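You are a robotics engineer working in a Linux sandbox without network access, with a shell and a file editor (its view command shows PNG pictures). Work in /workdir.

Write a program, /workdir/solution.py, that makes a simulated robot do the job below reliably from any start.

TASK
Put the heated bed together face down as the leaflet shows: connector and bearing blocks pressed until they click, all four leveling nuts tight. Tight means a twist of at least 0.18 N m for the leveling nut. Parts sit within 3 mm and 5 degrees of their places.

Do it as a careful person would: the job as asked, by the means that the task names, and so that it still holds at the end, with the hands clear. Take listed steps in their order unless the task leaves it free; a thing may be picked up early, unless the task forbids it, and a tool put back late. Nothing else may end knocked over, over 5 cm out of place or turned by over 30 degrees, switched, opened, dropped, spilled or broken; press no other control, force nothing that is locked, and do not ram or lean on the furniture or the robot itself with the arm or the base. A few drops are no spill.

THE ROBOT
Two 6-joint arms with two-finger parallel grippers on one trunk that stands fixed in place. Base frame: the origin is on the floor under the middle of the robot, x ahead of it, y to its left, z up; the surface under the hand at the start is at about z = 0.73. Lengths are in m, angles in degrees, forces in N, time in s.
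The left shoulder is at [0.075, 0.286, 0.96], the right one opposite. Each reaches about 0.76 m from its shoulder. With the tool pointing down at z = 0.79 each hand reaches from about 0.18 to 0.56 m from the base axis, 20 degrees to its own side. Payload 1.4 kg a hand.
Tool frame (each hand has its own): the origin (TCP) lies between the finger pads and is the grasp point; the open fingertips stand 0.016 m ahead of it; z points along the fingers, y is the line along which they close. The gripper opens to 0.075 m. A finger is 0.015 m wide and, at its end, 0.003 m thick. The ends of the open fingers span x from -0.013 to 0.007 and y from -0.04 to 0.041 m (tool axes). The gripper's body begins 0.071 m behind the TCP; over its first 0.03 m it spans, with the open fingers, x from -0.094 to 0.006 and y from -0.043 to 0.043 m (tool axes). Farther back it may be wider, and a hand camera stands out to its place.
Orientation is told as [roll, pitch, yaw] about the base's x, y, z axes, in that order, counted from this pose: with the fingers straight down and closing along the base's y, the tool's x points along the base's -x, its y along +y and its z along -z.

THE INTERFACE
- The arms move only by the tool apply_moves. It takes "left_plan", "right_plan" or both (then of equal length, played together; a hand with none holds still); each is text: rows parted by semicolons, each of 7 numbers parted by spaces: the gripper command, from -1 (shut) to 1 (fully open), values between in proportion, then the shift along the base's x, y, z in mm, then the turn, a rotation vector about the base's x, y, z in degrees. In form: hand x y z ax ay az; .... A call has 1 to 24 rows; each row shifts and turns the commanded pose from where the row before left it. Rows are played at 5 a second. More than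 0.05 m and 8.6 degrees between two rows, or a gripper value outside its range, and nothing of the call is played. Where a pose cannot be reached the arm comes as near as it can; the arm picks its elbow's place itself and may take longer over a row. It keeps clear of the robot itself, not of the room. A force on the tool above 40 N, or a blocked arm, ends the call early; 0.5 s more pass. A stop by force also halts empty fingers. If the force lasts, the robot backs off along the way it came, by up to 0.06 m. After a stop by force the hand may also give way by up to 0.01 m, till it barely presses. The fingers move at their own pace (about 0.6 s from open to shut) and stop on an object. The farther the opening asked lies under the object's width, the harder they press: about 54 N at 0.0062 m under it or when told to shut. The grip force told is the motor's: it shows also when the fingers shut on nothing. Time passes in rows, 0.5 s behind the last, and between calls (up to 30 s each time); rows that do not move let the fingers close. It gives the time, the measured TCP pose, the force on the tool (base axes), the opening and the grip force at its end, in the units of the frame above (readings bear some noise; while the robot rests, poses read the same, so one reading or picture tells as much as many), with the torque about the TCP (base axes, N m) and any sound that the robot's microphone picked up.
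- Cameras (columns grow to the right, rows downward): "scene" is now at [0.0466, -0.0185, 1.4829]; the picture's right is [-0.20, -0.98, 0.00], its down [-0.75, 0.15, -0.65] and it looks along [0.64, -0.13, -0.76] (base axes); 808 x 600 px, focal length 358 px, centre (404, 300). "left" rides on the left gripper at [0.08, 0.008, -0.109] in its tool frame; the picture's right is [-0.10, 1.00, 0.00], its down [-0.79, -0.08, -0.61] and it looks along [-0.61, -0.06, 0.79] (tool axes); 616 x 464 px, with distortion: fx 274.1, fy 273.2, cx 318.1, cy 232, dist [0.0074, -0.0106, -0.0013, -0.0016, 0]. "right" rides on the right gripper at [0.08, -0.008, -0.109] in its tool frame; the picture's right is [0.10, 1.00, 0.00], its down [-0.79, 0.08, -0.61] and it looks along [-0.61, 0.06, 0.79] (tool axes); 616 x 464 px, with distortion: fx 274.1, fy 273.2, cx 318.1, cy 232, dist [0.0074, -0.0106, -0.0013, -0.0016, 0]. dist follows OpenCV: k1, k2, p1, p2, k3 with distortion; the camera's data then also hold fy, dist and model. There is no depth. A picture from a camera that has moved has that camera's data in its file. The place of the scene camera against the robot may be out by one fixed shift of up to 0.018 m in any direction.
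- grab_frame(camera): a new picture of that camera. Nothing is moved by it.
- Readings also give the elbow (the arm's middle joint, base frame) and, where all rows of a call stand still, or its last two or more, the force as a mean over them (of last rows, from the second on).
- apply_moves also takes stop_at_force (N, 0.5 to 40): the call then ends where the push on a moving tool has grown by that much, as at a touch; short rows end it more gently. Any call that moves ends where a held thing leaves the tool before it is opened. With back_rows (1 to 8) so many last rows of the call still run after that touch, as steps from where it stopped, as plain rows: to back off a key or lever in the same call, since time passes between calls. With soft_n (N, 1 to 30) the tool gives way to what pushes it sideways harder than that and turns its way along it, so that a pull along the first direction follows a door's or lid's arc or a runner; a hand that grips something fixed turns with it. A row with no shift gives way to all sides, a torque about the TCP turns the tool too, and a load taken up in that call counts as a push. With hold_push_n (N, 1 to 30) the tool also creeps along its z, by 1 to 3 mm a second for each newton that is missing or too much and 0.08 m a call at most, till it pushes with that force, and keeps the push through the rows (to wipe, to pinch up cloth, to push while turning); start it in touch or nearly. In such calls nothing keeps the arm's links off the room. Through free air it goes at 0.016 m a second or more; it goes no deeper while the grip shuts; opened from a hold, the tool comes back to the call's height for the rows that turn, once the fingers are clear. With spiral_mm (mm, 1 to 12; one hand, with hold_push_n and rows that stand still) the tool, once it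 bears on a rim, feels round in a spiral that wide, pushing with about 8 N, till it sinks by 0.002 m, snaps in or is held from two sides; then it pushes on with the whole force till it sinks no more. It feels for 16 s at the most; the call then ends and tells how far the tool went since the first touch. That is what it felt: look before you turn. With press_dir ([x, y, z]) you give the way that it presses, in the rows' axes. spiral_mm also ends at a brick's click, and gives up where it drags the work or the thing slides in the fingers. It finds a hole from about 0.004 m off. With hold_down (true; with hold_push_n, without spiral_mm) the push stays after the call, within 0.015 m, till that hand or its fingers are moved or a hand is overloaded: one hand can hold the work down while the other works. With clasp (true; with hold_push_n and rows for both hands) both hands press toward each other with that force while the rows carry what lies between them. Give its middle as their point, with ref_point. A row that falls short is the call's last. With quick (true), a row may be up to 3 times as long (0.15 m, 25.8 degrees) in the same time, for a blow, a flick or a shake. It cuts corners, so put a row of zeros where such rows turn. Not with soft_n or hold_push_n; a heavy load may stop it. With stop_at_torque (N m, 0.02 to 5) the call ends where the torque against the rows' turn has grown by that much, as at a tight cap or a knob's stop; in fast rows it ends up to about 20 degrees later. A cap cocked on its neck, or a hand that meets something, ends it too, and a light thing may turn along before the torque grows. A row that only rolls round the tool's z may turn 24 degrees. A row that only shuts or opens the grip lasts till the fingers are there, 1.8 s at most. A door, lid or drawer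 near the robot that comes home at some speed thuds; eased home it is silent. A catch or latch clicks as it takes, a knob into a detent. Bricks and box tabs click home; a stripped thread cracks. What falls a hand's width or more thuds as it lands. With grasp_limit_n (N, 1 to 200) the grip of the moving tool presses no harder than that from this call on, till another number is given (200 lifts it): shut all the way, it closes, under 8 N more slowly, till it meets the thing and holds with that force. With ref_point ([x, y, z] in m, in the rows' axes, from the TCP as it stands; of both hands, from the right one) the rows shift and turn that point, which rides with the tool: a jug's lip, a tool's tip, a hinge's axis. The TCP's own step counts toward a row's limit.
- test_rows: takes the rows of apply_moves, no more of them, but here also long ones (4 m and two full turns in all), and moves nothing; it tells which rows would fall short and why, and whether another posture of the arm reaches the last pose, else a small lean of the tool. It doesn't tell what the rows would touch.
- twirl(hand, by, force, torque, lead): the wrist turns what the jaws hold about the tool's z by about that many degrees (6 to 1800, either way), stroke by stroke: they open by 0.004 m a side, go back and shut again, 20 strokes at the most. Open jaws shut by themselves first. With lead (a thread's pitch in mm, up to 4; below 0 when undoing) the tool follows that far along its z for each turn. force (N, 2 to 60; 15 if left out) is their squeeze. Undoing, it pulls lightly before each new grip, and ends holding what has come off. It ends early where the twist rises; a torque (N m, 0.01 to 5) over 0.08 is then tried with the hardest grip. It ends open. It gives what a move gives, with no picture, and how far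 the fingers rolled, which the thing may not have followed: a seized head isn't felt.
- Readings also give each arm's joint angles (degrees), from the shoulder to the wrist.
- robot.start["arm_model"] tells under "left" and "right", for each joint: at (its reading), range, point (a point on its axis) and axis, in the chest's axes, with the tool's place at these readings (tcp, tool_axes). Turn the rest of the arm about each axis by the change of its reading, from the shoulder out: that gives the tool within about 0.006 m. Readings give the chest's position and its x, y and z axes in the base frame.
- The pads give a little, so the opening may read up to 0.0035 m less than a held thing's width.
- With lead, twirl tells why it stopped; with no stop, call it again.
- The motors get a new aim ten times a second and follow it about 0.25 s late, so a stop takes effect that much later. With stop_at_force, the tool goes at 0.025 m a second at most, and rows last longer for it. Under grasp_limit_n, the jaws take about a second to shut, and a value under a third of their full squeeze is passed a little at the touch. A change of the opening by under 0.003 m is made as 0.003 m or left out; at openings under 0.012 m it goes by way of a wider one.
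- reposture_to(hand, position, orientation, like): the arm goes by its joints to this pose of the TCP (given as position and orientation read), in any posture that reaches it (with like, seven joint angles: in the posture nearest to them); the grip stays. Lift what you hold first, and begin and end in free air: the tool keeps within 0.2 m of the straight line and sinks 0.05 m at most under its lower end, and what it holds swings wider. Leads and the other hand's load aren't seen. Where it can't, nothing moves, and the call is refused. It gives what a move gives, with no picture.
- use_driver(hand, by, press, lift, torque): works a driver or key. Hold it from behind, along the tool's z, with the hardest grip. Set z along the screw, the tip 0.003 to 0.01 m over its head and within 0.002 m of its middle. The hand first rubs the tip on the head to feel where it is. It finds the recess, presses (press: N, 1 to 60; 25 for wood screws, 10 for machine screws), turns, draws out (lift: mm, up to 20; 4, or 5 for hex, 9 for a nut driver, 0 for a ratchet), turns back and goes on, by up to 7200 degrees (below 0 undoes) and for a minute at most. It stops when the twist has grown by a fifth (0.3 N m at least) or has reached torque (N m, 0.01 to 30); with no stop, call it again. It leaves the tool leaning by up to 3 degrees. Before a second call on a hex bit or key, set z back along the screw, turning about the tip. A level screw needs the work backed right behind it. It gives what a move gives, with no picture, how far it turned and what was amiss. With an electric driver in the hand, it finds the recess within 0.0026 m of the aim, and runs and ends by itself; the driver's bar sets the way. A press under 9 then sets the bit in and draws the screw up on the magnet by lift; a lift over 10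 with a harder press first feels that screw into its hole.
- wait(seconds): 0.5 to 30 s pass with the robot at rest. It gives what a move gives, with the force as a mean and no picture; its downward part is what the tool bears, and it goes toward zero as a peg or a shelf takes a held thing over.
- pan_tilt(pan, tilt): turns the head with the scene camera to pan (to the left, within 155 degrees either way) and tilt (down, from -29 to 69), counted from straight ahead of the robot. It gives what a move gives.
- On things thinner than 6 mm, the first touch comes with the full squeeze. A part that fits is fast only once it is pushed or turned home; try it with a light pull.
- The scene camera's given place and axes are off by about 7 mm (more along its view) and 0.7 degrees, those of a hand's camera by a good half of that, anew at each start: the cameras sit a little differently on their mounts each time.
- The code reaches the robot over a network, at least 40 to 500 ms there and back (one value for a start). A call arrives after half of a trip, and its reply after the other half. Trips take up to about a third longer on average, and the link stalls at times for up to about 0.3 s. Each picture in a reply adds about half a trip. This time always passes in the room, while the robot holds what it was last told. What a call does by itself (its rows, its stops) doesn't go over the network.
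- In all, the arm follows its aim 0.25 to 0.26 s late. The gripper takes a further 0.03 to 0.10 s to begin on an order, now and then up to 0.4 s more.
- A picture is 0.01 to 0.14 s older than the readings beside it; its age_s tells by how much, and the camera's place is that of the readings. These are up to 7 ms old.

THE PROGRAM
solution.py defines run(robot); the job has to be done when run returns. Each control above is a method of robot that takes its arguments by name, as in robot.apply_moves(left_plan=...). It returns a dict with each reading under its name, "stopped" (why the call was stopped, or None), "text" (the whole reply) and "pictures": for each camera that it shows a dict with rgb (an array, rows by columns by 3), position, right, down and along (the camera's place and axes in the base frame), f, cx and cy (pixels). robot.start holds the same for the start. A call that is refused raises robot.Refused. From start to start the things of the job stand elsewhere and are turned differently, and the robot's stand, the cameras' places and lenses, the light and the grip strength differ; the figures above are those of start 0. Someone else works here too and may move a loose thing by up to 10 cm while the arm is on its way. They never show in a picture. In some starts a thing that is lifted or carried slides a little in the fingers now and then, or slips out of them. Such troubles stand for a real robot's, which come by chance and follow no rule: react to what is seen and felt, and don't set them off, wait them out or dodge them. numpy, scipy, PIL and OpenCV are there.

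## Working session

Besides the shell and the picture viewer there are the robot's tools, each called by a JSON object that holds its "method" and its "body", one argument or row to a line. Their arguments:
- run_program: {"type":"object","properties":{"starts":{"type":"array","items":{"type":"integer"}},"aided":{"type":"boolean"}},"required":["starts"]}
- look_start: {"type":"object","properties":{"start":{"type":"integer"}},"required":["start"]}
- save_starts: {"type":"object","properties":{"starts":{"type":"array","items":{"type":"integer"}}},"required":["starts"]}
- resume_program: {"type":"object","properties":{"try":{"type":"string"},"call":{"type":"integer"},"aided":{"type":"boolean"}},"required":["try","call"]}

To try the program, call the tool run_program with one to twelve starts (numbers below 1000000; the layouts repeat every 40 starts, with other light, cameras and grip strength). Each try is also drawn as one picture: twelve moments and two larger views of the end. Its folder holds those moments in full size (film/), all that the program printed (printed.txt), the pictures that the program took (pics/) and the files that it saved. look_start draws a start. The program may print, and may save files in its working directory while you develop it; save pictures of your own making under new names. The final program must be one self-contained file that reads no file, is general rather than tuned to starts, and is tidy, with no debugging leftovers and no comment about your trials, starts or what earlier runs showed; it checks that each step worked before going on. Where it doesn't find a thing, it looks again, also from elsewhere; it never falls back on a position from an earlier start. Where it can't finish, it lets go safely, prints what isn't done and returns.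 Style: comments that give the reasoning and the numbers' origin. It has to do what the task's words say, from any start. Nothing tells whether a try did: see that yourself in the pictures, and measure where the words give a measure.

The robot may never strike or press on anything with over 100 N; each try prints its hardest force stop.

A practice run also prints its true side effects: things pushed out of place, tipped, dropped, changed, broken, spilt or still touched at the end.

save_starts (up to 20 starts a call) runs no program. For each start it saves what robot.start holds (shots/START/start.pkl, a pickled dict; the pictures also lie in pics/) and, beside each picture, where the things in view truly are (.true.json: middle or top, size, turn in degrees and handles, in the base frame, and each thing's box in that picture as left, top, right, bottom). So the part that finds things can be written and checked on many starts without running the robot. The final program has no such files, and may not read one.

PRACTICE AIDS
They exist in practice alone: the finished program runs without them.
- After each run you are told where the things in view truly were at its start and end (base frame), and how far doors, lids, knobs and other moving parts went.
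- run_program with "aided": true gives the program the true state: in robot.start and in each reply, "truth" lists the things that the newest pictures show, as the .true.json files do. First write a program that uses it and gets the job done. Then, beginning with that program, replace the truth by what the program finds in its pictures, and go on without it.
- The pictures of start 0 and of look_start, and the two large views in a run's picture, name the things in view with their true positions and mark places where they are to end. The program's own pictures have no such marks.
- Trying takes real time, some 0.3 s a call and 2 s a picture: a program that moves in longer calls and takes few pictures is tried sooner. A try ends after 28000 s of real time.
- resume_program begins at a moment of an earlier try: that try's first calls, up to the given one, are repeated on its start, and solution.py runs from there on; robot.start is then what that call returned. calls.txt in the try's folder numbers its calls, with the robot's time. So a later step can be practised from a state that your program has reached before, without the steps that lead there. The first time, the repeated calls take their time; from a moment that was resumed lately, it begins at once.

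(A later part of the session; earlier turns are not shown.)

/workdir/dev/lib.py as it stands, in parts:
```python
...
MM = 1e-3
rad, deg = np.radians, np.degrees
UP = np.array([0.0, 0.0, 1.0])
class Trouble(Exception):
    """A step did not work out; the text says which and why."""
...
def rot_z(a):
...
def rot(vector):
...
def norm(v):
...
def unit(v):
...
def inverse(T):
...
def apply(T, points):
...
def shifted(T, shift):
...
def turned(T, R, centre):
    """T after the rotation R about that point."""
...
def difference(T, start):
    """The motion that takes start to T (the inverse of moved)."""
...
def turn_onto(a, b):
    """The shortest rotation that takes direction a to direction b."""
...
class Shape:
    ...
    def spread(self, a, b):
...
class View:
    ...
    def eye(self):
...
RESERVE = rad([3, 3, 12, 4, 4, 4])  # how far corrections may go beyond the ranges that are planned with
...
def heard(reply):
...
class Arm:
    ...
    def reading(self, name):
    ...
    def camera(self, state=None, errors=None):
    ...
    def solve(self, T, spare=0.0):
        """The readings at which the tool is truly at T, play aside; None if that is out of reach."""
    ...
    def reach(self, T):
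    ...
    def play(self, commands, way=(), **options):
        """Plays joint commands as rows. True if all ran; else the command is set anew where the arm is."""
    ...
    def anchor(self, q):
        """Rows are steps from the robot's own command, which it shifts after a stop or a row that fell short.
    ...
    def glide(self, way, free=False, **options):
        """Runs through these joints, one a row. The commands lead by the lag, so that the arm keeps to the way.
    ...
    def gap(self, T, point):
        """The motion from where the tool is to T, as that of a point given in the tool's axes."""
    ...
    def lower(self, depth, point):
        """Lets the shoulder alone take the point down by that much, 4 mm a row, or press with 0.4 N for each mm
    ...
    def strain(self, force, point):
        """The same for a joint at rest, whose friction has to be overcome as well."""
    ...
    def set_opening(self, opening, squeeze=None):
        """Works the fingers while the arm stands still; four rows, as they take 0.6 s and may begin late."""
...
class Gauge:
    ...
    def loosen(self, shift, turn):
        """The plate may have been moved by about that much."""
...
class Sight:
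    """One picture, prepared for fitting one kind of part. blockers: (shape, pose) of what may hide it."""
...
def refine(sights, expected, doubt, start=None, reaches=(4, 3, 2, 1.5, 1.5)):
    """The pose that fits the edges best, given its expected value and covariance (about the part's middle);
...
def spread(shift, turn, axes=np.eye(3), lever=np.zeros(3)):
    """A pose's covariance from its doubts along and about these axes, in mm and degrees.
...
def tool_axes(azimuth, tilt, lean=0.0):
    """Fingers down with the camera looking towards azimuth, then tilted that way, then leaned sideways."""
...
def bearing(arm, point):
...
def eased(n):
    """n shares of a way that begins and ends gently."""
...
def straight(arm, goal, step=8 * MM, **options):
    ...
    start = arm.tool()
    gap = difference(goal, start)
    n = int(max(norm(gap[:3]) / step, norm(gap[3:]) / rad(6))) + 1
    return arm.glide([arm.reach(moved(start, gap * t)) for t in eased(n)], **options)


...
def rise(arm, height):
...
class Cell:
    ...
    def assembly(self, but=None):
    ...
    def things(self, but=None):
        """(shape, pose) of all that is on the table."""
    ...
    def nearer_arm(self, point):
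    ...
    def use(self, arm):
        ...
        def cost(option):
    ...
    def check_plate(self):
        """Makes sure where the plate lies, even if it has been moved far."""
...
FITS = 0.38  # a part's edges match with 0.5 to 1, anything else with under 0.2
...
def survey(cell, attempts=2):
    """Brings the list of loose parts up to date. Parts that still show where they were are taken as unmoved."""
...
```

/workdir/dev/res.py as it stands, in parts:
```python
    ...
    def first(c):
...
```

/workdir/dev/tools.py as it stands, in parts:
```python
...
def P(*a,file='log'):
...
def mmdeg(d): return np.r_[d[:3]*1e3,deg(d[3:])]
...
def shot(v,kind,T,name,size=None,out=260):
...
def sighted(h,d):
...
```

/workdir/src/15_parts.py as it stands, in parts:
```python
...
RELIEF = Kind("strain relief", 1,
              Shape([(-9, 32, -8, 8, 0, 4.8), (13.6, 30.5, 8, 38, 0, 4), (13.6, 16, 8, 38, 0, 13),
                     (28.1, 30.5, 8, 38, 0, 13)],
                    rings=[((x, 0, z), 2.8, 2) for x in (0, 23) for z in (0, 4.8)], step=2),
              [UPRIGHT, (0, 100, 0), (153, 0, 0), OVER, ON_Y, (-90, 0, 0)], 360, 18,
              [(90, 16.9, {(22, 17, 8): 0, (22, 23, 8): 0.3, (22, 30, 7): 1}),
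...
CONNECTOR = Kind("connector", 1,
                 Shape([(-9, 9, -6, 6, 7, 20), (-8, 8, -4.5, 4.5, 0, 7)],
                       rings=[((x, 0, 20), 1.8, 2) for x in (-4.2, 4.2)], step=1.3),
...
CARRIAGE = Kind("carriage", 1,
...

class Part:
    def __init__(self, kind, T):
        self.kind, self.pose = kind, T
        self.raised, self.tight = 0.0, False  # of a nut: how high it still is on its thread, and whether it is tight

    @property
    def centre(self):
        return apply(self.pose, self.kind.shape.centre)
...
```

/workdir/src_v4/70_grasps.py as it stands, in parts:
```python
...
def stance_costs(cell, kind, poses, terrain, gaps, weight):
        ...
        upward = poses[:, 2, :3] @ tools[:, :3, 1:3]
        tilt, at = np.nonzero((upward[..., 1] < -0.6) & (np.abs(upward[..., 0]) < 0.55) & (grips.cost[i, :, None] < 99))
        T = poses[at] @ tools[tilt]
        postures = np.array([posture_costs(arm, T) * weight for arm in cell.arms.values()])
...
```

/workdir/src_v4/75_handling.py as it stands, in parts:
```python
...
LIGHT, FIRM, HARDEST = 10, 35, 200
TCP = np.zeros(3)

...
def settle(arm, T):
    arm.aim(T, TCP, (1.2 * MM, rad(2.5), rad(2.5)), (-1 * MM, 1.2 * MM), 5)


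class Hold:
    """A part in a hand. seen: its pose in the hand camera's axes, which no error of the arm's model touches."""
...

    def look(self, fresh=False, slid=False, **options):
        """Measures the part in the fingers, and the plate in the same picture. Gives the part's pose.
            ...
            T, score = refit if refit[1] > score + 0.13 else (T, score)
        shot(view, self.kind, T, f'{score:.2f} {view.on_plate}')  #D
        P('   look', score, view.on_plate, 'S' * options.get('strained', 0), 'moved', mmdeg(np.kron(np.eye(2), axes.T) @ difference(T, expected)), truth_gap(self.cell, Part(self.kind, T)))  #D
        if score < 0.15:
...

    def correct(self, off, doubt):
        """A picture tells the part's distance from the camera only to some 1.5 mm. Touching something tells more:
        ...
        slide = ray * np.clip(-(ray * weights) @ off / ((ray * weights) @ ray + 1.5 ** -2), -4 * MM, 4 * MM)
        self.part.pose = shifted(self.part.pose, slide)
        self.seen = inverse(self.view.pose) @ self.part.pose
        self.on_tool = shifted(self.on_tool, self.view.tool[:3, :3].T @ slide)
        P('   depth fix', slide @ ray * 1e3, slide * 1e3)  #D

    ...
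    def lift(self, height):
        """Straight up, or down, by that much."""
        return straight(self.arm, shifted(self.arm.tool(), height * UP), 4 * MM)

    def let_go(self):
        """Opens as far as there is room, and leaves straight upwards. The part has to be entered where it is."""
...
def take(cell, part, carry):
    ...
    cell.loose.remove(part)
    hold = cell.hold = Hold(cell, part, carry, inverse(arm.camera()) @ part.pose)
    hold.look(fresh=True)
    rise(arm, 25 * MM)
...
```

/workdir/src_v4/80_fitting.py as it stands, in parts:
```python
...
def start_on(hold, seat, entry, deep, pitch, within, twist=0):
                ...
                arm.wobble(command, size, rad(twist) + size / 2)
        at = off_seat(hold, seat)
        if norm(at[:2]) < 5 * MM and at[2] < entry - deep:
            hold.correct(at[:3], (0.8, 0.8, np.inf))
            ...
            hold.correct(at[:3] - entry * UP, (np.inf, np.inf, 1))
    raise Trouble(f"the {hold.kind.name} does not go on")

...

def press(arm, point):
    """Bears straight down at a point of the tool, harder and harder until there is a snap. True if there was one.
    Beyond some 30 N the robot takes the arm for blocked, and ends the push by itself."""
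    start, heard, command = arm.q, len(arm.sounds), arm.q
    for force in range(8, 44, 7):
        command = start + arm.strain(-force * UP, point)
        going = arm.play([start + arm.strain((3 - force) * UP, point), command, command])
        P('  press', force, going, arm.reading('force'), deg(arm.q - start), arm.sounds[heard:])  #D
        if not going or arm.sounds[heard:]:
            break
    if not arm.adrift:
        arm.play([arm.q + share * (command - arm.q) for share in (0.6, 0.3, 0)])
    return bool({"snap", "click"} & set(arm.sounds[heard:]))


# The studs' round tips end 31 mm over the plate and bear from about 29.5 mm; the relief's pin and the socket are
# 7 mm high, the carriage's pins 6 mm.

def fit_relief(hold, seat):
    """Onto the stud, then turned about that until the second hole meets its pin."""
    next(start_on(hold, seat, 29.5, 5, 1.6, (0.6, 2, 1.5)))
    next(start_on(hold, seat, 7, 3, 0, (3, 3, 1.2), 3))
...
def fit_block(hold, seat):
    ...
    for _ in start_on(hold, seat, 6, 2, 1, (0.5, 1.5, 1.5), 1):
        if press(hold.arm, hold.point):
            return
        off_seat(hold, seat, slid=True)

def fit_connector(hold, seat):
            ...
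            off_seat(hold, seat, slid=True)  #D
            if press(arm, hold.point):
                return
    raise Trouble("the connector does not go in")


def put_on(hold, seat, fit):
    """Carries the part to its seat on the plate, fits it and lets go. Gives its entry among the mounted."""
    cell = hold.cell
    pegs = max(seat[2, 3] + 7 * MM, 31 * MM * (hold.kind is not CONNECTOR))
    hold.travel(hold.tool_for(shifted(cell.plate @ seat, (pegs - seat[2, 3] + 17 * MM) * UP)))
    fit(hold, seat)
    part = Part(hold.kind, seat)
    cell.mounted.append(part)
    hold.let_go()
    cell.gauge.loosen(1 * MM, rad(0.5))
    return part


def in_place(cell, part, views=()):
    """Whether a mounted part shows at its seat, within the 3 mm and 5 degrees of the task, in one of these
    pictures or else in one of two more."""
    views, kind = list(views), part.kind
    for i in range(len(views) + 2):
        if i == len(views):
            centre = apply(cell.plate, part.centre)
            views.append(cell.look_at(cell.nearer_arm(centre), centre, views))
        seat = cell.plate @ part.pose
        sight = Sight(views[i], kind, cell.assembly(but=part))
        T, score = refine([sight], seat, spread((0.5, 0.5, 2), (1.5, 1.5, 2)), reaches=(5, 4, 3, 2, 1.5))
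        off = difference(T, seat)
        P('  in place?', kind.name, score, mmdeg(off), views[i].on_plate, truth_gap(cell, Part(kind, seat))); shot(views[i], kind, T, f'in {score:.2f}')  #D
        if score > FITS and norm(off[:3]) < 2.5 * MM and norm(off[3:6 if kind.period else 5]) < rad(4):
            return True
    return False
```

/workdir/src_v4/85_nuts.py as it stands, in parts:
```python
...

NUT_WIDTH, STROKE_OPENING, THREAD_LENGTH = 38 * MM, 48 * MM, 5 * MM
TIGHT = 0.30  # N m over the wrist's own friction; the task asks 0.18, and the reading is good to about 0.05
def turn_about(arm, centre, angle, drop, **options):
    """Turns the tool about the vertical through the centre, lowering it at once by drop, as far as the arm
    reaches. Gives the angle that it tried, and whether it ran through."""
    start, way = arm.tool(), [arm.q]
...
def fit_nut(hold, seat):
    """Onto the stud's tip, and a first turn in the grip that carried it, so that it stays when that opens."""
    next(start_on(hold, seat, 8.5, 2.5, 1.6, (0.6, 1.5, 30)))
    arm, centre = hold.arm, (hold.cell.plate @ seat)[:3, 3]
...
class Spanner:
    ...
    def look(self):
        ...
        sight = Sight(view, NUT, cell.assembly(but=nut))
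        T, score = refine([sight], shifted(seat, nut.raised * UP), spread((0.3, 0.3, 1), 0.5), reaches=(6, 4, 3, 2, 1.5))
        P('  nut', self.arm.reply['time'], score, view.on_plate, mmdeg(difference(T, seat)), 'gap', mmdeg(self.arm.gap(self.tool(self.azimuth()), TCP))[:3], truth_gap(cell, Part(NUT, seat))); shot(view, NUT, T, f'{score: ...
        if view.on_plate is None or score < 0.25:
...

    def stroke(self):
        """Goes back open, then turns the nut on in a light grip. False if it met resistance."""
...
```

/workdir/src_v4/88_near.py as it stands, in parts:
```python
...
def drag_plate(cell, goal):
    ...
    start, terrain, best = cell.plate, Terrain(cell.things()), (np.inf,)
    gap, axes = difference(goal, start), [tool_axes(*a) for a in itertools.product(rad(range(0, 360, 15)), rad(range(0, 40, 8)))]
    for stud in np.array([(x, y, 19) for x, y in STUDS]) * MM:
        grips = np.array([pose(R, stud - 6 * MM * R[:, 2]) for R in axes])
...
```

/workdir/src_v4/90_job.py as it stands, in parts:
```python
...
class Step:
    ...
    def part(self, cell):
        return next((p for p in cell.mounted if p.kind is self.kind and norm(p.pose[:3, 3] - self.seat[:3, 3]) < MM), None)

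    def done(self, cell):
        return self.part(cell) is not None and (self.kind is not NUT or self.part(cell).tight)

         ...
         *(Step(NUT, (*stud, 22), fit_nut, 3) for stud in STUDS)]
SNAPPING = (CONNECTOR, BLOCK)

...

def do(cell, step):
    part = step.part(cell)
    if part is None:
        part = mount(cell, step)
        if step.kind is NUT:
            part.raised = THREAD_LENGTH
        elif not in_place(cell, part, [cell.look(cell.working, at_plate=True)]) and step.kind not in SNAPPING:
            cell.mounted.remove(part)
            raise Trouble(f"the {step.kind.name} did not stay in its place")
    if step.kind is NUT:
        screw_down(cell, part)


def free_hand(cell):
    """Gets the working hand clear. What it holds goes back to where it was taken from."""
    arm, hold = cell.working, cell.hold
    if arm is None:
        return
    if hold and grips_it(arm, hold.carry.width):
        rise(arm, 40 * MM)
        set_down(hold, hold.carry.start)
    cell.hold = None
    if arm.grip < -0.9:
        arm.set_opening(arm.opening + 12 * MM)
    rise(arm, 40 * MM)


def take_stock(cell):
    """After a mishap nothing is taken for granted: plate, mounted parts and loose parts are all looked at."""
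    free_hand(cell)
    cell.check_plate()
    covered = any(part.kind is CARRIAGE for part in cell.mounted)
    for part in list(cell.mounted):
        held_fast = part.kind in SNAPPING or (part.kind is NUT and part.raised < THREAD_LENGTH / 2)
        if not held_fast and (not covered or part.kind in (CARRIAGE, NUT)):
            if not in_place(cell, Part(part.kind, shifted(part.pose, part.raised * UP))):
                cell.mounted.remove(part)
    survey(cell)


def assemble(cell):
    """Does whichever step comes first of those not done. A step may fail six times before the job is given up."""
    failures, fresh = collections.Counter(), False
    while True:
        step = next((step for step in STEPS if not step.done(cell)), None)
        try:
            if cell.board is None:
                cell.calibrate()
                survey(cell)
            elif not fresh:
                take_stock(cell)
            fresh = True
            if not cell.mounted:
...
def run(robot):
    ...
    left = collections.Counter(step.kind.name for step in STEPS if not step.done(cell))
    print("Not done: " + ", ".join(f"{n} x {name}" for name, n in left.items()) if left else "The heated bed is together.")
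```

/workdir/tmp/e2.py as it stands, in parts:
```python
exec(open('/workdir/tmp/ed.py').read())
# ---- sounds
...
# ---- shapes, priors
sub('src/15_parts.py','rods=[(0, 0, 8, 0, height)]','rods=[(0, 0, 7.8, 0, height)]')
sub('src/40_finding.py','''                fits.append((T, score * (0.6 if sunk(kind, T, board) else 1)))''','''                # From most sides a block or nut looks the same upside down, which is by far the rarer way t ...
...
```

```bash
cd /workdir; cat > tmp/e3.py <<'E'
exec(open('/workdir/tmp/ed.py').read())
cut('src/75_handling.py','class Hold:','    @property\n    def pose','''def fit_held(sight, expected, point, fresh, swings):
    """The pose of a part that is pinched at that point of its own, and how well it fits. The pads leave it two
    ways to move: to slide between them, and to swing about the closing line. fresh: they have just shut on it.
    swings: from which to search the whole length of the pads."""
    closing, pinch = sight.view.tool[:3, 1], apply(expected, point)
    level = unit(np.cross(closing, UP))
    axes = np.array([level, closing, np.cross(level, closing)]).T  # level between the pads, across them, up
    doubt = functools.partial(spread, axes=axes, lever=apply(expected, sight.shape.centre) - pinch)
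    if fresh:  # it still stands on the table
        starts = [shifted(expected, axes @ (a, b, 0) * MM) for a in np.arange(-3, 3.1, 0.75) for b in range(-2, 3)]
        start = max(starts, key=lambda T: sight.score(T) - 0.015 * norm((T - expected)[:3, 3]) / MM)
        return refine([sight], start, doubt((0.7, 1, 0.3), (0.4, 1, 0.4)), reaches=(3, 2, 1.5))
    # What lies behind the part draws its edges this way and that, so only a clear gain counts.
    score, (T, better) = sight.score(expected), refine([sight], expected, doubt((0.05, 0.3, 0.4), (0.2, 1, 0.2)))
    fits = [(score + 0.09, expected, score), (better + 0.04, T, better)]
    for swing in swings:
        swung = turned(expected, rot(closing * swing), pinch)
        start = max((shifted(swung, axes[:, 2] * slide) for slide in np.arange(-9, 6.1, 0.75) * MM), key=sight.score)
        T, score = refine([sight], start, doubt((0.1, 0.5, 1), (0.2, 2, 0.2)), reaches=(3, 2, 1.5))
        change = difference(T @ pose(p=point), expected @ pose(p=point))
        fits.append((score - 0.007 * (deg(norm(change[3:])) + norm(change[:3]) / MM), T, score))
    return max(fits, key=lambda fit: fit[0])[1:]


class Hold:
    """A part in a hand. seen: its pose in the hand camera's axes, which no error of the arm's model touches."""

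    def __init__(self, cell, part, carry):
        self.cell, self.part, self.carry, self.arm, self.kind = cell, part, carry, carry.arm, part.kind
        # The squeeze has turned the part square to the pads and centred it, more exactly than a picture tells.
        T = inverse(self.arm.tool()) @ part.pose
        pinch, square = apply(T, carry.point), turn_onto(T[:3, :3] @ carry.tool[:3, 1], np.eye(3)[1])
        self.on_tool = shifted(turned(T, square, pinch), -pinch * (0, 1, 0))
        self.seen = inverse(self.arm.camera()) @ self.pose
        self.view = self.first_score = self.seat = None
        self.earlier_sounds = len(cell.sounds)

    @property
    def snapped(self):
        """Whether the part has been heard to snap in, and not to pop out again."""
        return self.cell.sounds[self.earlier_sounds:][-1:] in (["snap"], ["click"])

''')
cut('src/75_handling.py','    def look(self, fresh','        shot(view, self.kind, T','''    def look(self, slid=False, **options):
        """Measures the part in the fingers, and the plate in the same picture. Gives the part's pose.
        slid: it may have slid or swung, being carried or pressed."""
        if not grips_it(self.arm, self.carry.width):
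            raise Trouble(f"the {self.kind.name} has slipped out of the fingers")
        fresh, swings = self.view is None, []
        view = self.view = self.cell.look(self.arm, [(self.kind.shape, self.pose)], **options)
        sight, expected = Sight(view, self.kind, self.cell.assembly()), view.pose @ self.seen
        if not fresh:  # chance edges can pass for a swung part, so that is tried only if it fits less well than it did
            kept = sight.score(expected) / self.first_score
            swings = rad(np.arange(-27, 28, 9)) if kept < 0.5 + 0.25 * slid else [0.0] * slid
        T, score = fit_held(sight, expected, self.carry.point, fresh, swings)
        self.first_score = self.first_score or max(score, FITS)
''')
sub('src/75_handling.py',"mmdeg(np.kron(np.eye(2), axes.T) @ difference(T, expected))","sighted(self, difference(T, expected)), len(swings)")
cut('src/75_handling.py','    def correct(self','        self.part.pose = shifted','''    def misjudged(self, off, doubt):
        """A picture tells the part's distance from the camera only to some 1.5 mm. Touching something tells more:
        off is how far it was last seen from where it must be, doubt how well that is known in x, y and z (mm).
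        Gives the slide along the line of sight that makes up for it."""
        ray, weights = unit(self.part.centre - self.view.eye), np.array(doubt, float) ** -2
        return ray * np.clip(-(ray * weights) @ off / ((ray * weights) @ ray + 1.5 ** -2), -4 * MM, 4 * MM)

    def correct(self, slide):
''')
sub('src/75_handling.py',"P('   depth fix', slide @ ray * 1e3, slide * 1e3)","P('   depth fix', slide * 1e3)")
sub('src/75_handling.py','''        """Straight up, or down, by that much."""
''','''        """Straight up, or down, by that much."""
        if self.snapped:
            raise Trouble(f"the {self.kind.name} is fast, and would take the bed along")
''')
sub('src/75_handling.py','''Hold(cell, part, carry, inverse(arm.camera()) @ part.pose)
    hold.look(fresh=True)''','''Hold(cell, part, carry)
    hold.look()''')
sub('src/75_handling.py','(-1 * MM, 1.2 * MM), 5)','(-1.2 * MM, 0.9 * MM), 5)')
# ---- fitting
cut('src/80_fitting.py','''        at = off_seat(hold, seat)
        if norm(at[:2]) < 5 * MM and at[2] < entry - deep:''','    raise Trouble(f"the {hold.kind.name} does not go on")','''        if hold.snapped:
            yield
        at = off_seat(hold, seat)[:3]
        slide = hold.misjudged(at, (0.8, 0.8, np.inf))  # supposing that it is on the peg
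        if norm(at[:2]) < 5 * MM and at[2] + slide[2] < entry - deep:
            hold.correct(slide)
            yield
        elif norm(at[:2]) < 5 * MM and i == 0 and at[2] > entry - 0.7 * deep:
            hold.correct(hold.misjudged(at - entry * UP, (np.inf, np.inf, 1)))
''')
cut('src/80_fitting.py','def press(arm','# The studs','''def press(arm, point):
    """Bears straight down at a point of the tool, harder and harder until something is heard. Beyond some 28 N the
    robot soon takes the arm for blocked and eases off, so the last two pushes are only brief ones."""
    start, earlier = arm.q, len(arm.sounds)
    for force in (10, 16, 22, 28, 34, 41):
        command = start + arm.strain(-force * UP, point)
        going = arm.play([start + arm.strain((3 - force) * UP, point), command, command])
        P('  press', force, going, arm.reading('force'), deg(arm.q - start), arm.sounds[earlier:])  #D
        if arm.sounds[earlier:] or (not going and "blocked" not in arm.reply["stopped"]):
            break
    if going:
        arm.play([arm.q + share * (command - arm.q) for share in (0.6, 0.3, 0)])


def press_in(hold):
    if not hold.snapped:
        press(hold.arm, hold.point)
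    return hold.snapped


''')
sub('src/80_fitting.py','''        if press(hold.arm, hold.point):
            return
''','''        if press_in(hold):
            return
''')
sub('src/80_fitting.py','''            if press(arm, hold.point):
                return
''','''            if press_in(hold):
                return
''')
cut('src/80_fitting.py','def put_on(','def in_place','''def put_on(hold, seat, fit):
    """Carries the part to its seat on the plate, fits it and lets go. Gives its entry among the mounted."""
    cell = hold.cell
    pegs = max(seat[2, 3] + 7 * MM, 31 * MM * (hold.kind is not CONNECTOR))
    hold.travel(hold.tool_for(shifted(cell.plate @ seat, (pegs - seat[2, 3] + 17 * MM) * UP)))
    part = hold.seat = Part(hold.kind, seat)
    part.raised = START_HEIGHTS.get(hold.kind, 0.0)
    try:
        fit(hold, seat)
    except Trouble:
        if not hold.snapped:
            raise
    if hold.snapped:
        part.raised = 0.0
    cell.mounted.append(part)
    part.tight = not part.raised
    hold.let_go()
    cell.gauge.loosen(1 * MM, rad(0.5))
    return part


def press_home(cell, part):
    """Presses a connector or block that may be sitting loose in its place, with the shut fingertips."""
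    def top():
        return apply(cell.plate @ part.pose, part.kind.shape.corners[:, 2].max() * UP)

    terrain, arm = Terrain(cell.things()), cell.use(cell.nearer_arm(top()))
    axes = [tool_axes(bearing(arm, top()) + a, b) for a in rad(range(-90, 91, 15)) for b in rad(range(0, 31, 6))]
    tools = np.array([pose(R, top() + 4 * MM * UP - R @ TIPS) for R in axes])
    R = axes[(posture_costs(arm, tools) + 9 * (terrain.room(tools, 0) < 2 * MM)).argmin()]
    arm.set_opening(0, HARDEST)
    travel(arm, arm.reach(pose(R, top() + 18 * MM * UP - R @ TIPS)))
    if cell.look(arm, at_plate=True).on_plate is None:
        raise Trouble("the bed plate is no longer where it was")
    T = pose(R, top() - R @ TIPS)
    arm.aim(T, TIPS, (1.2 * MM, rad(3), rad(10)), (4 * MM, 9 * MM))
    arm.lower(3 * MM - arm.gap(T, TIPS)[2], TIPS)
    press(arm, TIPS)
    rise(arm, 35 * MM)
    part.raised, part.tight = 0.0, True


''')
sub('src/80_fitting.py','''        seat = cell.plate @ part.pose
''','''        seat = shifted(cell.plate @ part.pose, part.raised * UP)
''')
sub('src/75_handling.py','TCP = np.zeros(3)','TCP, TIPS = np.zeros(3), np.array([0, 0, 16 * MM])')
sub('src/15_parts.py','''

class Part:
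    def __init__(self, kind, T):
        self.kind, self.pose = kind, T
        self.raised, self.tight = 0.0, False  # of a nut: how high it still is on its thread, and whether it is tight
''','''# How high over their seats these sit before they are pressed in or screwed down.
START_HEIGHTS = {CONNECTOR: 1.5 * MM, BLOCK: 1.5 * MM, NUT: 5 * MM}


class Part:
    def __init__(self, kind, T):
        self.kind, self.pose = kind, T
        self.raised, self.tight = 0.0, False  # once mounted: how high it still sits, and whether it is done with
''')
# ---- nuts
sub('src/85_nuts.py','NUT_WIDTH, STROKE_OPENING, THREAD_LENGTH = 38 * MM, 48 * MM, 5 * MM','NUT_WIDTH, STROKE_OPENING, THREAD_LENGTH = 38 * MM, 48 * MM, START_HEIGHTS[NUT]')
sub('src/85_nuts.py','seat, 8.5, 2.5, 1.6','seat, 10, 2.5, 1.6')
sub('src/85_nuts.py','''    reaches. Gives the angle that it tried, and whether it ran through."""''','''    reaches. False if it was stopped."""''')
sub('src/85_nuts.py','''        T, score = refine([sight], shifted(seat, nut.raised * UP), spread((0.3, 0.3, 1), 0.5), reaches=(6, 4, 3, 2, 1.5))
''','''        expected = shifted(seat, nut.raised * UP)
        T, score = refine([sight], expected, spread((0.3, 0.3, 1), 0.5), reaches=(6, 4, 3, 2, 1.5))
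''')
cut('src/85_nuts.py','    def stroke(self):',None,'''    def grip_at(self, azimuth, squeeze):
        """Goes round the nut with open fingers, and takes hold of it."""
        arm, start = self.arm, self.azimuth()
        arm.anchor(arm.q)  # long turns leave the robot's command a few tenths of a mm off each time
        shares = eased(int(abs(azimuth - start) / rad(7)) + 1)
        arm.glide([arm.reach(self.tool(start + (azimuth - start) * t)) for t in shares])
        self.look()
        arm.aim(self.tool(azimuth), TCP, (2 * MM, rad(3), rad(15)), (-1 * MM, 1.5 * MM), 4)
        arm.set_opening(0, squeeze)
        if not grips_it(arm, NUT_WIDTH):
            raise Trouble("the fingers did not get hold of the leveling nut")

    def stroke(self):
        """Turns the nut on in a light grip. False if it met resistance."""
        arm = self.arm
        self.grip_at(self.first, 12)
        free = turn_about(arm, self.seat, self.last - self.azimuth(), 1.5 * MM, stop_at_torque=0.12)
        P('  stroke', free, deg(self.azimuth() - self.last), arm.reading('force'), arm.reading('wrist_torque'))  #D
        if free:
            self.friction.append(arm.reading("wrist_torque")[2])
        arm.set_opening(STROKE_OPENING)
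        return free

    def undo(self):
        """A stroke the other way, for a nut that has begun askew."""
        self.grip_at(self.last, FIRM)
        turn_about(self.arm, self.seat, self.first - self.azimuth(), 0)
        self.arm.set_opening(STROKE_OPENING)

    def tighten(self):
        """Turns on, bearing down with 10 N so that the plate does not turn along, until the twist is enough.
        That rises by about 0.012 N m a degree, and no step goes over half the way. False if the stroke ends first."""
        arm, friction = self.arm, np.clip(np.median(self.friction or [0.1]), 0.04, 0.12)
        self.look()
        settle(arm, self.tool(self.azimuth()))
        arm.set_opening(0, FIRM)
        start, angle, tight = arm.tool(), rad(8), 0
        down, end = arm.strain(-10 * UP, apply(inverse(start), self.seat)), self.azimuth() - self.last + rad(10)
        while tight < 2 and angle < end:  # a single reading may be noise
            q = arm.solve(turned(start, rot_z(-angle), self.seat), -RESERVE)
            if q is None or not arm.play([q + down] * 2) or not grips_it(arm, NUT_WIDTH):
                break
            P('  twist', deg(angle), deg(difference(arm.tool(), start)[5]), arm.reading('force'), arm.reading('wrist_torque'), friction)  #D
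            lacking = friction + TIGHT - arm.reading("wrist_torque")[2]
            tight += lacking < 0
            angle += rad(np.clip(lacking / 0.03, 2, 8))
        arm.play([arm.q + down / 2, arm.q])
        arm.set_opening(STROKE_OPENING, 12)
        return tight == 2


def screw_down(cell, nut):
    spanner, binds = Spanner(cell, nut), 0
    spanner.approach(spanner.first)
    for _ in range(int(12 * 2 * np.pi / (spanner.first - spanner.last))):  # twice the turns that the thread takes
        if spanner.stroke():
            binds = 0
            continue
        binds += 1
        rise(spanner.arm, 20 * MM)
        spanner.approach(spanner.first)
        if nut.raised < THREAD_LENGTH / 2 and spanner.tighten():
            nut.raised, nut.tight = 0.0, True
            rise(spanner.arm, 35 * MM)
            cell.gauge.loosen(2 * MM, rad(2))
            return
        if nut.raised > THREAD_LENGTH / 2 and binds % 3 == 0:
            spanner.undo()
            spanner.undo()
    raise Trouble("the leveling nut does not get tight")
''')
sub('src/88_near.py','''    gap, axes = difference(goal, start), [tool_axes(*a) for a in itertools.product(rad(range(0, 360, 15)), rad(range(0, 40, 8)))]
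''','''    gap = difference(goal, start)
    axes = [tool_axes(azimuth, tilt) for azimuth in rad(range(0, 360, 15)) for tilt in rad(range(0, 40, 8))]
''')
sub('src/70_grasps.py','''        tilt, at = np.nonzero((upward[..., 1] < -0.6) & (np.abs(upward[..., 0]) < 0.55) & (grips.cost[i, :, None] < 99))
''','''        steep = (upward[..., 1] < -0.6) & (np.abs(upward[..., 0]) < 0.55)
        tilt, at = np.nonzero(steep & np.isfinite(grips.cost[i, :, None]))
''')
# ---- job
sub('src/90_job.py','''        return next((p for p in cell.mounted if p.kind is self.kind and norm(p.pose[:3, 3] - self.seat[:3, 3]) < MM), None)
''','''        there = (part for part in cell.mounted if norm((part.pose - self.seat)[:3, 3]) < MM)
        return next((part for part in there if part.kind is self.kind), None)
''')
sub('src/90_job.py','(self.kind is not NUT or self.part(cell).tight)','self.part(cell).tight')
cut('src/90_job.py','def do(cell','def assemble','''def do(cell, step):
    part = step.part(cell) or mount(cell, step)
    if part.kind is NUT:
        screw_down(cell, part)
    elif part.kind in SNAPPING:
        if not part.tight:
            press_home(cell, part)
    elif not in_place(cell, part, [cell.look(cell.working, at_plate=True)]):
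        cell.mounted.remove(part)
        raise Trouble(f"the {part.kind.name} did not stay in its place")
    else:
        part.tight = True


def free_hand(cell):
    """Gets the working hand clear. What it holds goes back to where it was taken from."""
    arm, hold = cell.working, cell.hold
    if arm is None:
        return
    if hold and grips_it(arm, hold.carry.width):
        rise(arm, 40 * MM)
        set_down(hold, hold.carry.start)
    cell.hold = None
    if arm.grip < -0.9:
        arm.set_opening(arm.opening + 12 * MM)
    rise(arm, 40 * MM)


def take_stock(cell):
    """After a mishap nothing is taken for granted: plate, mounted parts and loose parts are all looked at."""
    hold = cell.hold
    lost = hold and not grips_it(hold.arm, hold.carry.width) and hold.seat
    free_hand(cell)
    cell.check_plate()
    if lost and in_place(cell, lost):  # it has slipped out of the fingers right into its place
        cell.mounted.append(lost)
    for part in cell.mounted[::-1]:
        fast = part.kind in START_HEIGHTS and part.raised < START_HEIGHTS[part.kind] / 2
        covered = part.kind in UNDER_CARRIAGE and any(other.kind is CARRIAGE for other in cell.mounted)
        if not fast and not covered and not in_place(cell, part):
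            cell.mounted.remove(part)
    survey(cell)


''')
sub('src/90_job.py','SNAPPING = (CONNECTOR, BLOCK)','SNAPPING, UNDER_CARRIAGE = (CONNECTOR, BLOCK), (RELIEF, SHORT_SPACER, TALL_SPACER)')
sub('src/90_job.py','''    while True:
        step = next((step for step in STEPS if not step.done(cell)), None)
        try:
''','''    while True:
        if "pop" in cell.sounds and cell.hold is None:  # something has come loose, and the sound does not tell what
            cell.sounds.clear()
            for part in cell.mounted:
                if part.kind in SNAPPING:
                    part.raised, part.tight, fresh = START_HEIGHTS[part.kind], False, False
        step = next((step for step in STEPS if not step.done(cell)), None)
        try:
''')
sub('src/90_job.py','''    print("Not done: " + ", ".join(f"{n} x {name}" for name, n in left.items()) if left else "The heated bed is together.")''','''    undone = ", ".join(f"{n} x {name}" for name, n in left.items())
    print(f"Not done: {undone}." if left else "The heated bed is together.")''')
E
python3 tmp/e3.py; python3 build.py tools full skip opt; cat tmp/plan.py; cat tmp/t43.py
```

```text
built 2716 lines; long: []
import sys,time,json,glob,pickle; sys.path.insert(0,'/workdir/dev')
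from lib import *
import lib
np.set_printoptions(precision=0,suppress=True,linewidth=200)
KEY={RELIEF:'relief',CONNECTOR:'connector',SHORT_SPACER:'short',TALL_SPACER:'tall',CARRIAGE:'carriage',BLOCK:'block',NUT:'nut'}
class R: pass
def layout(n):
    r=R(); r.start=pickle.load(open(f'/workdir/shots/{n}/start.pkl','rb')); c=Cell(r); seen={}
    for f in glob.glob(f'/workdir/shots/{n}/pics/*.true.json'):
        d=json.load(open(f)); d=d if isinstance(d,list) else d.get('things',d)
        for t in d:
            if 'size' in t: seen[t['name'],tuple(t['centre'])]=t
    tr=list(seen.values()); g=lambda s:[t for t in tr if s in t['name']][0]
    t=g('bed plate'); c.gauge=Gauge(c.arms,pose(rot_z(rad(t['yaw'])),(*t['centre'][:2],PLATE_Z)))
    t=g('work board'); T=pose(rot_z(rad(t['yaw'])),(*t['centre'][:2],BOARD_Z)); c.board=T if T[0,1]>0 else T@pose(rot_z(np.pi))
    for t in tr:
        for k in KINDS:
            if KEY[k] in t['name']:
                p=np.array(t['centre']); Rm=rot_z(rad(t['yaw'])); tilt=t['tilt']
                if tilt>60:
                    Rm=Rm@rot_x(np.pi/2)
                    if tilt>170: Rm=Rm@rot_x(np.pi/2)
                elif tilt>2: Rm=rot(np.cross(UP,board_edge(c.board,p)[1])*rad(tilt))@Rm
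                T=pose(Rm,p-Rm@k.shape.centre); c.loose.append(Part(k,T))
                if k is CARRIAGE: c.fixtures.append((RAILS,T))
    return c
def tl(T,k): return round(deg(angle_between((T@k.tool)[:3,2],-UP)))
if __name__=='__main__':
  for n in map(int,sys.argv[1:]):
    c=layout(n); t0=time.process_time(); out=[]; stuck=[]
    for _ in range(8):
        goal=better_place(c,stuck)
        if goal is None: break
        parts=in_the_way(c,goal)
        if not parts:
            out.append(f'MOVE {c.plate[:2,3]*1e3}->{goal[:2,3]*1e3} {deg(difference(goal,c.plate)[5]):.0f}deg aw {awkwardness(c.plate):.1f}->{awkwardness(goal):.1f}'); c.gauge.plate=goal
        for p in parts:
            try: k=next_carry(c,p,reserved=[(PLATE,T) for T in swept(c,goal)]); p.pose=k.goal; out.append(f'aside:{KEY[p.kind]}:{k.cost:.1f}')
            except Trouble: stuck.append(p); out.append(f'STUCK:{KEY[p.kind]}'); break
    out.append(f'aw {awkwardness(c.plate):.1f} |')
    for step in STEPS:
        s=[]
        try:
            for _ in range(6):
                p,k=choose_carry(c,step); s.append(f"{k.arm.side[0]}{k.cost:.1f}"+('' if p.kind is step.kind else '!'))
                if k.final:
                    c.loose.remove(p); s.append(f't{tl(k.goal,k)}'); break
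                p.pose=laid_flat(p.kind,k.goal)
                if p.pose is None:
                    rest=max(p.kind.rests,key=lambda r:(k.goal[:3,:3]@r[2])[2]); p.pose=turned(k.goal,turn_onto(k.goal[:3,:3]@rest[2],UP),apply(k.goal,p.kind.shape.centre))
                p.pose=shifted(p.pose,(ground(c.board,p.centre)-lowest(p.kind,p.pose))*UP)
            else: s.append('LOOP')
        except Trouble as e: s.append('NONE' if 'found' in str(e) else 'FAIL')
        m=Part(step.kind,step.seat); c.mounted.append(m)
        if step.kind is NUT:
            try: sp=Spanner(c,m); s.append(f'[{sp.arm.side[0]}{deg(sp.tilt):.0f}/{deg(sp.first-sp.last):.0f}]')
            except Trouble: s.append('[NOTURN]')
        out.append(KEY[step.kind][:4]+':'+'>'.join(s))
    print(n,' '.join(out),f'{time.process_time()-t0:.0f}s',flush=True)
import sys; sys.argv=sys.argv[:1]
exec(open('/workdir/tmp/plan.py').read().split("if __name__")[0])
np.set_printoptions(precision=1)
for n,k,xy in [(28,SHORT_SPACER,(206,263)),(30,RELIEF,(281,241)),(19,TALL_SPACER,(332,321)),(19,CONNECTOR,(325,-226)),(25,NUT,(676,49))]:
    c=layout(n); p=min((p for p in c.loose if p.kind is k),key=lambda p:norm(p.centre[:2]*1e3-xy)); g=grips_for(k); terr=Terrain(c.things())
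    lib.ARM_STAND,old=Shape([(0,60,-450,450,880,910)],step=100),lib.ARM_STAND; t2=Terrain(c.things()); lib.ARM_STAND=old
    rows=[]
    for T0 in twins(k,p.pose):
        for i in range(len(g.tool)):
            T=T0@g.tool[i]; ok=(T[:,2,2]<-.55)&np.isfinite(g.cost[i]); T=T[ok]
            if not len(T): continue
            for a in c.arms.values():
                pc=posture_costs(a,T); r=np.max([terr.room(T,g.width[i]+x) for x in (.008,.014,.022)],0); r2=np.max([t2.room(T,g.width[i]+x) for x in (.008,.014,.022)],0)
                rows+=[(r[j]*1e3,r2[j]*1e3,pc[j],a.side,i,deg(angle_between(T[j,:3,2],-UP)),deg(a.joints(T[j])),hand_points(T[j],.03)[:,0].min()*1e3) for j in range(len(T)) if np.isfinite(pc[j])]
    print(n,k.name,len(rows))
    for r in sorted(rows,key=lambda r:-r[0]-.3*r[1])[:5]: print('  ',*[round(float(x),1) if isinstance(x,float) else x for x in r])
    for r in sorted(rows,key=lambda r:-r[7])[:3]: print('  x',*[round(float(x),1) if isinstance(x,float) else x for x in r])
```

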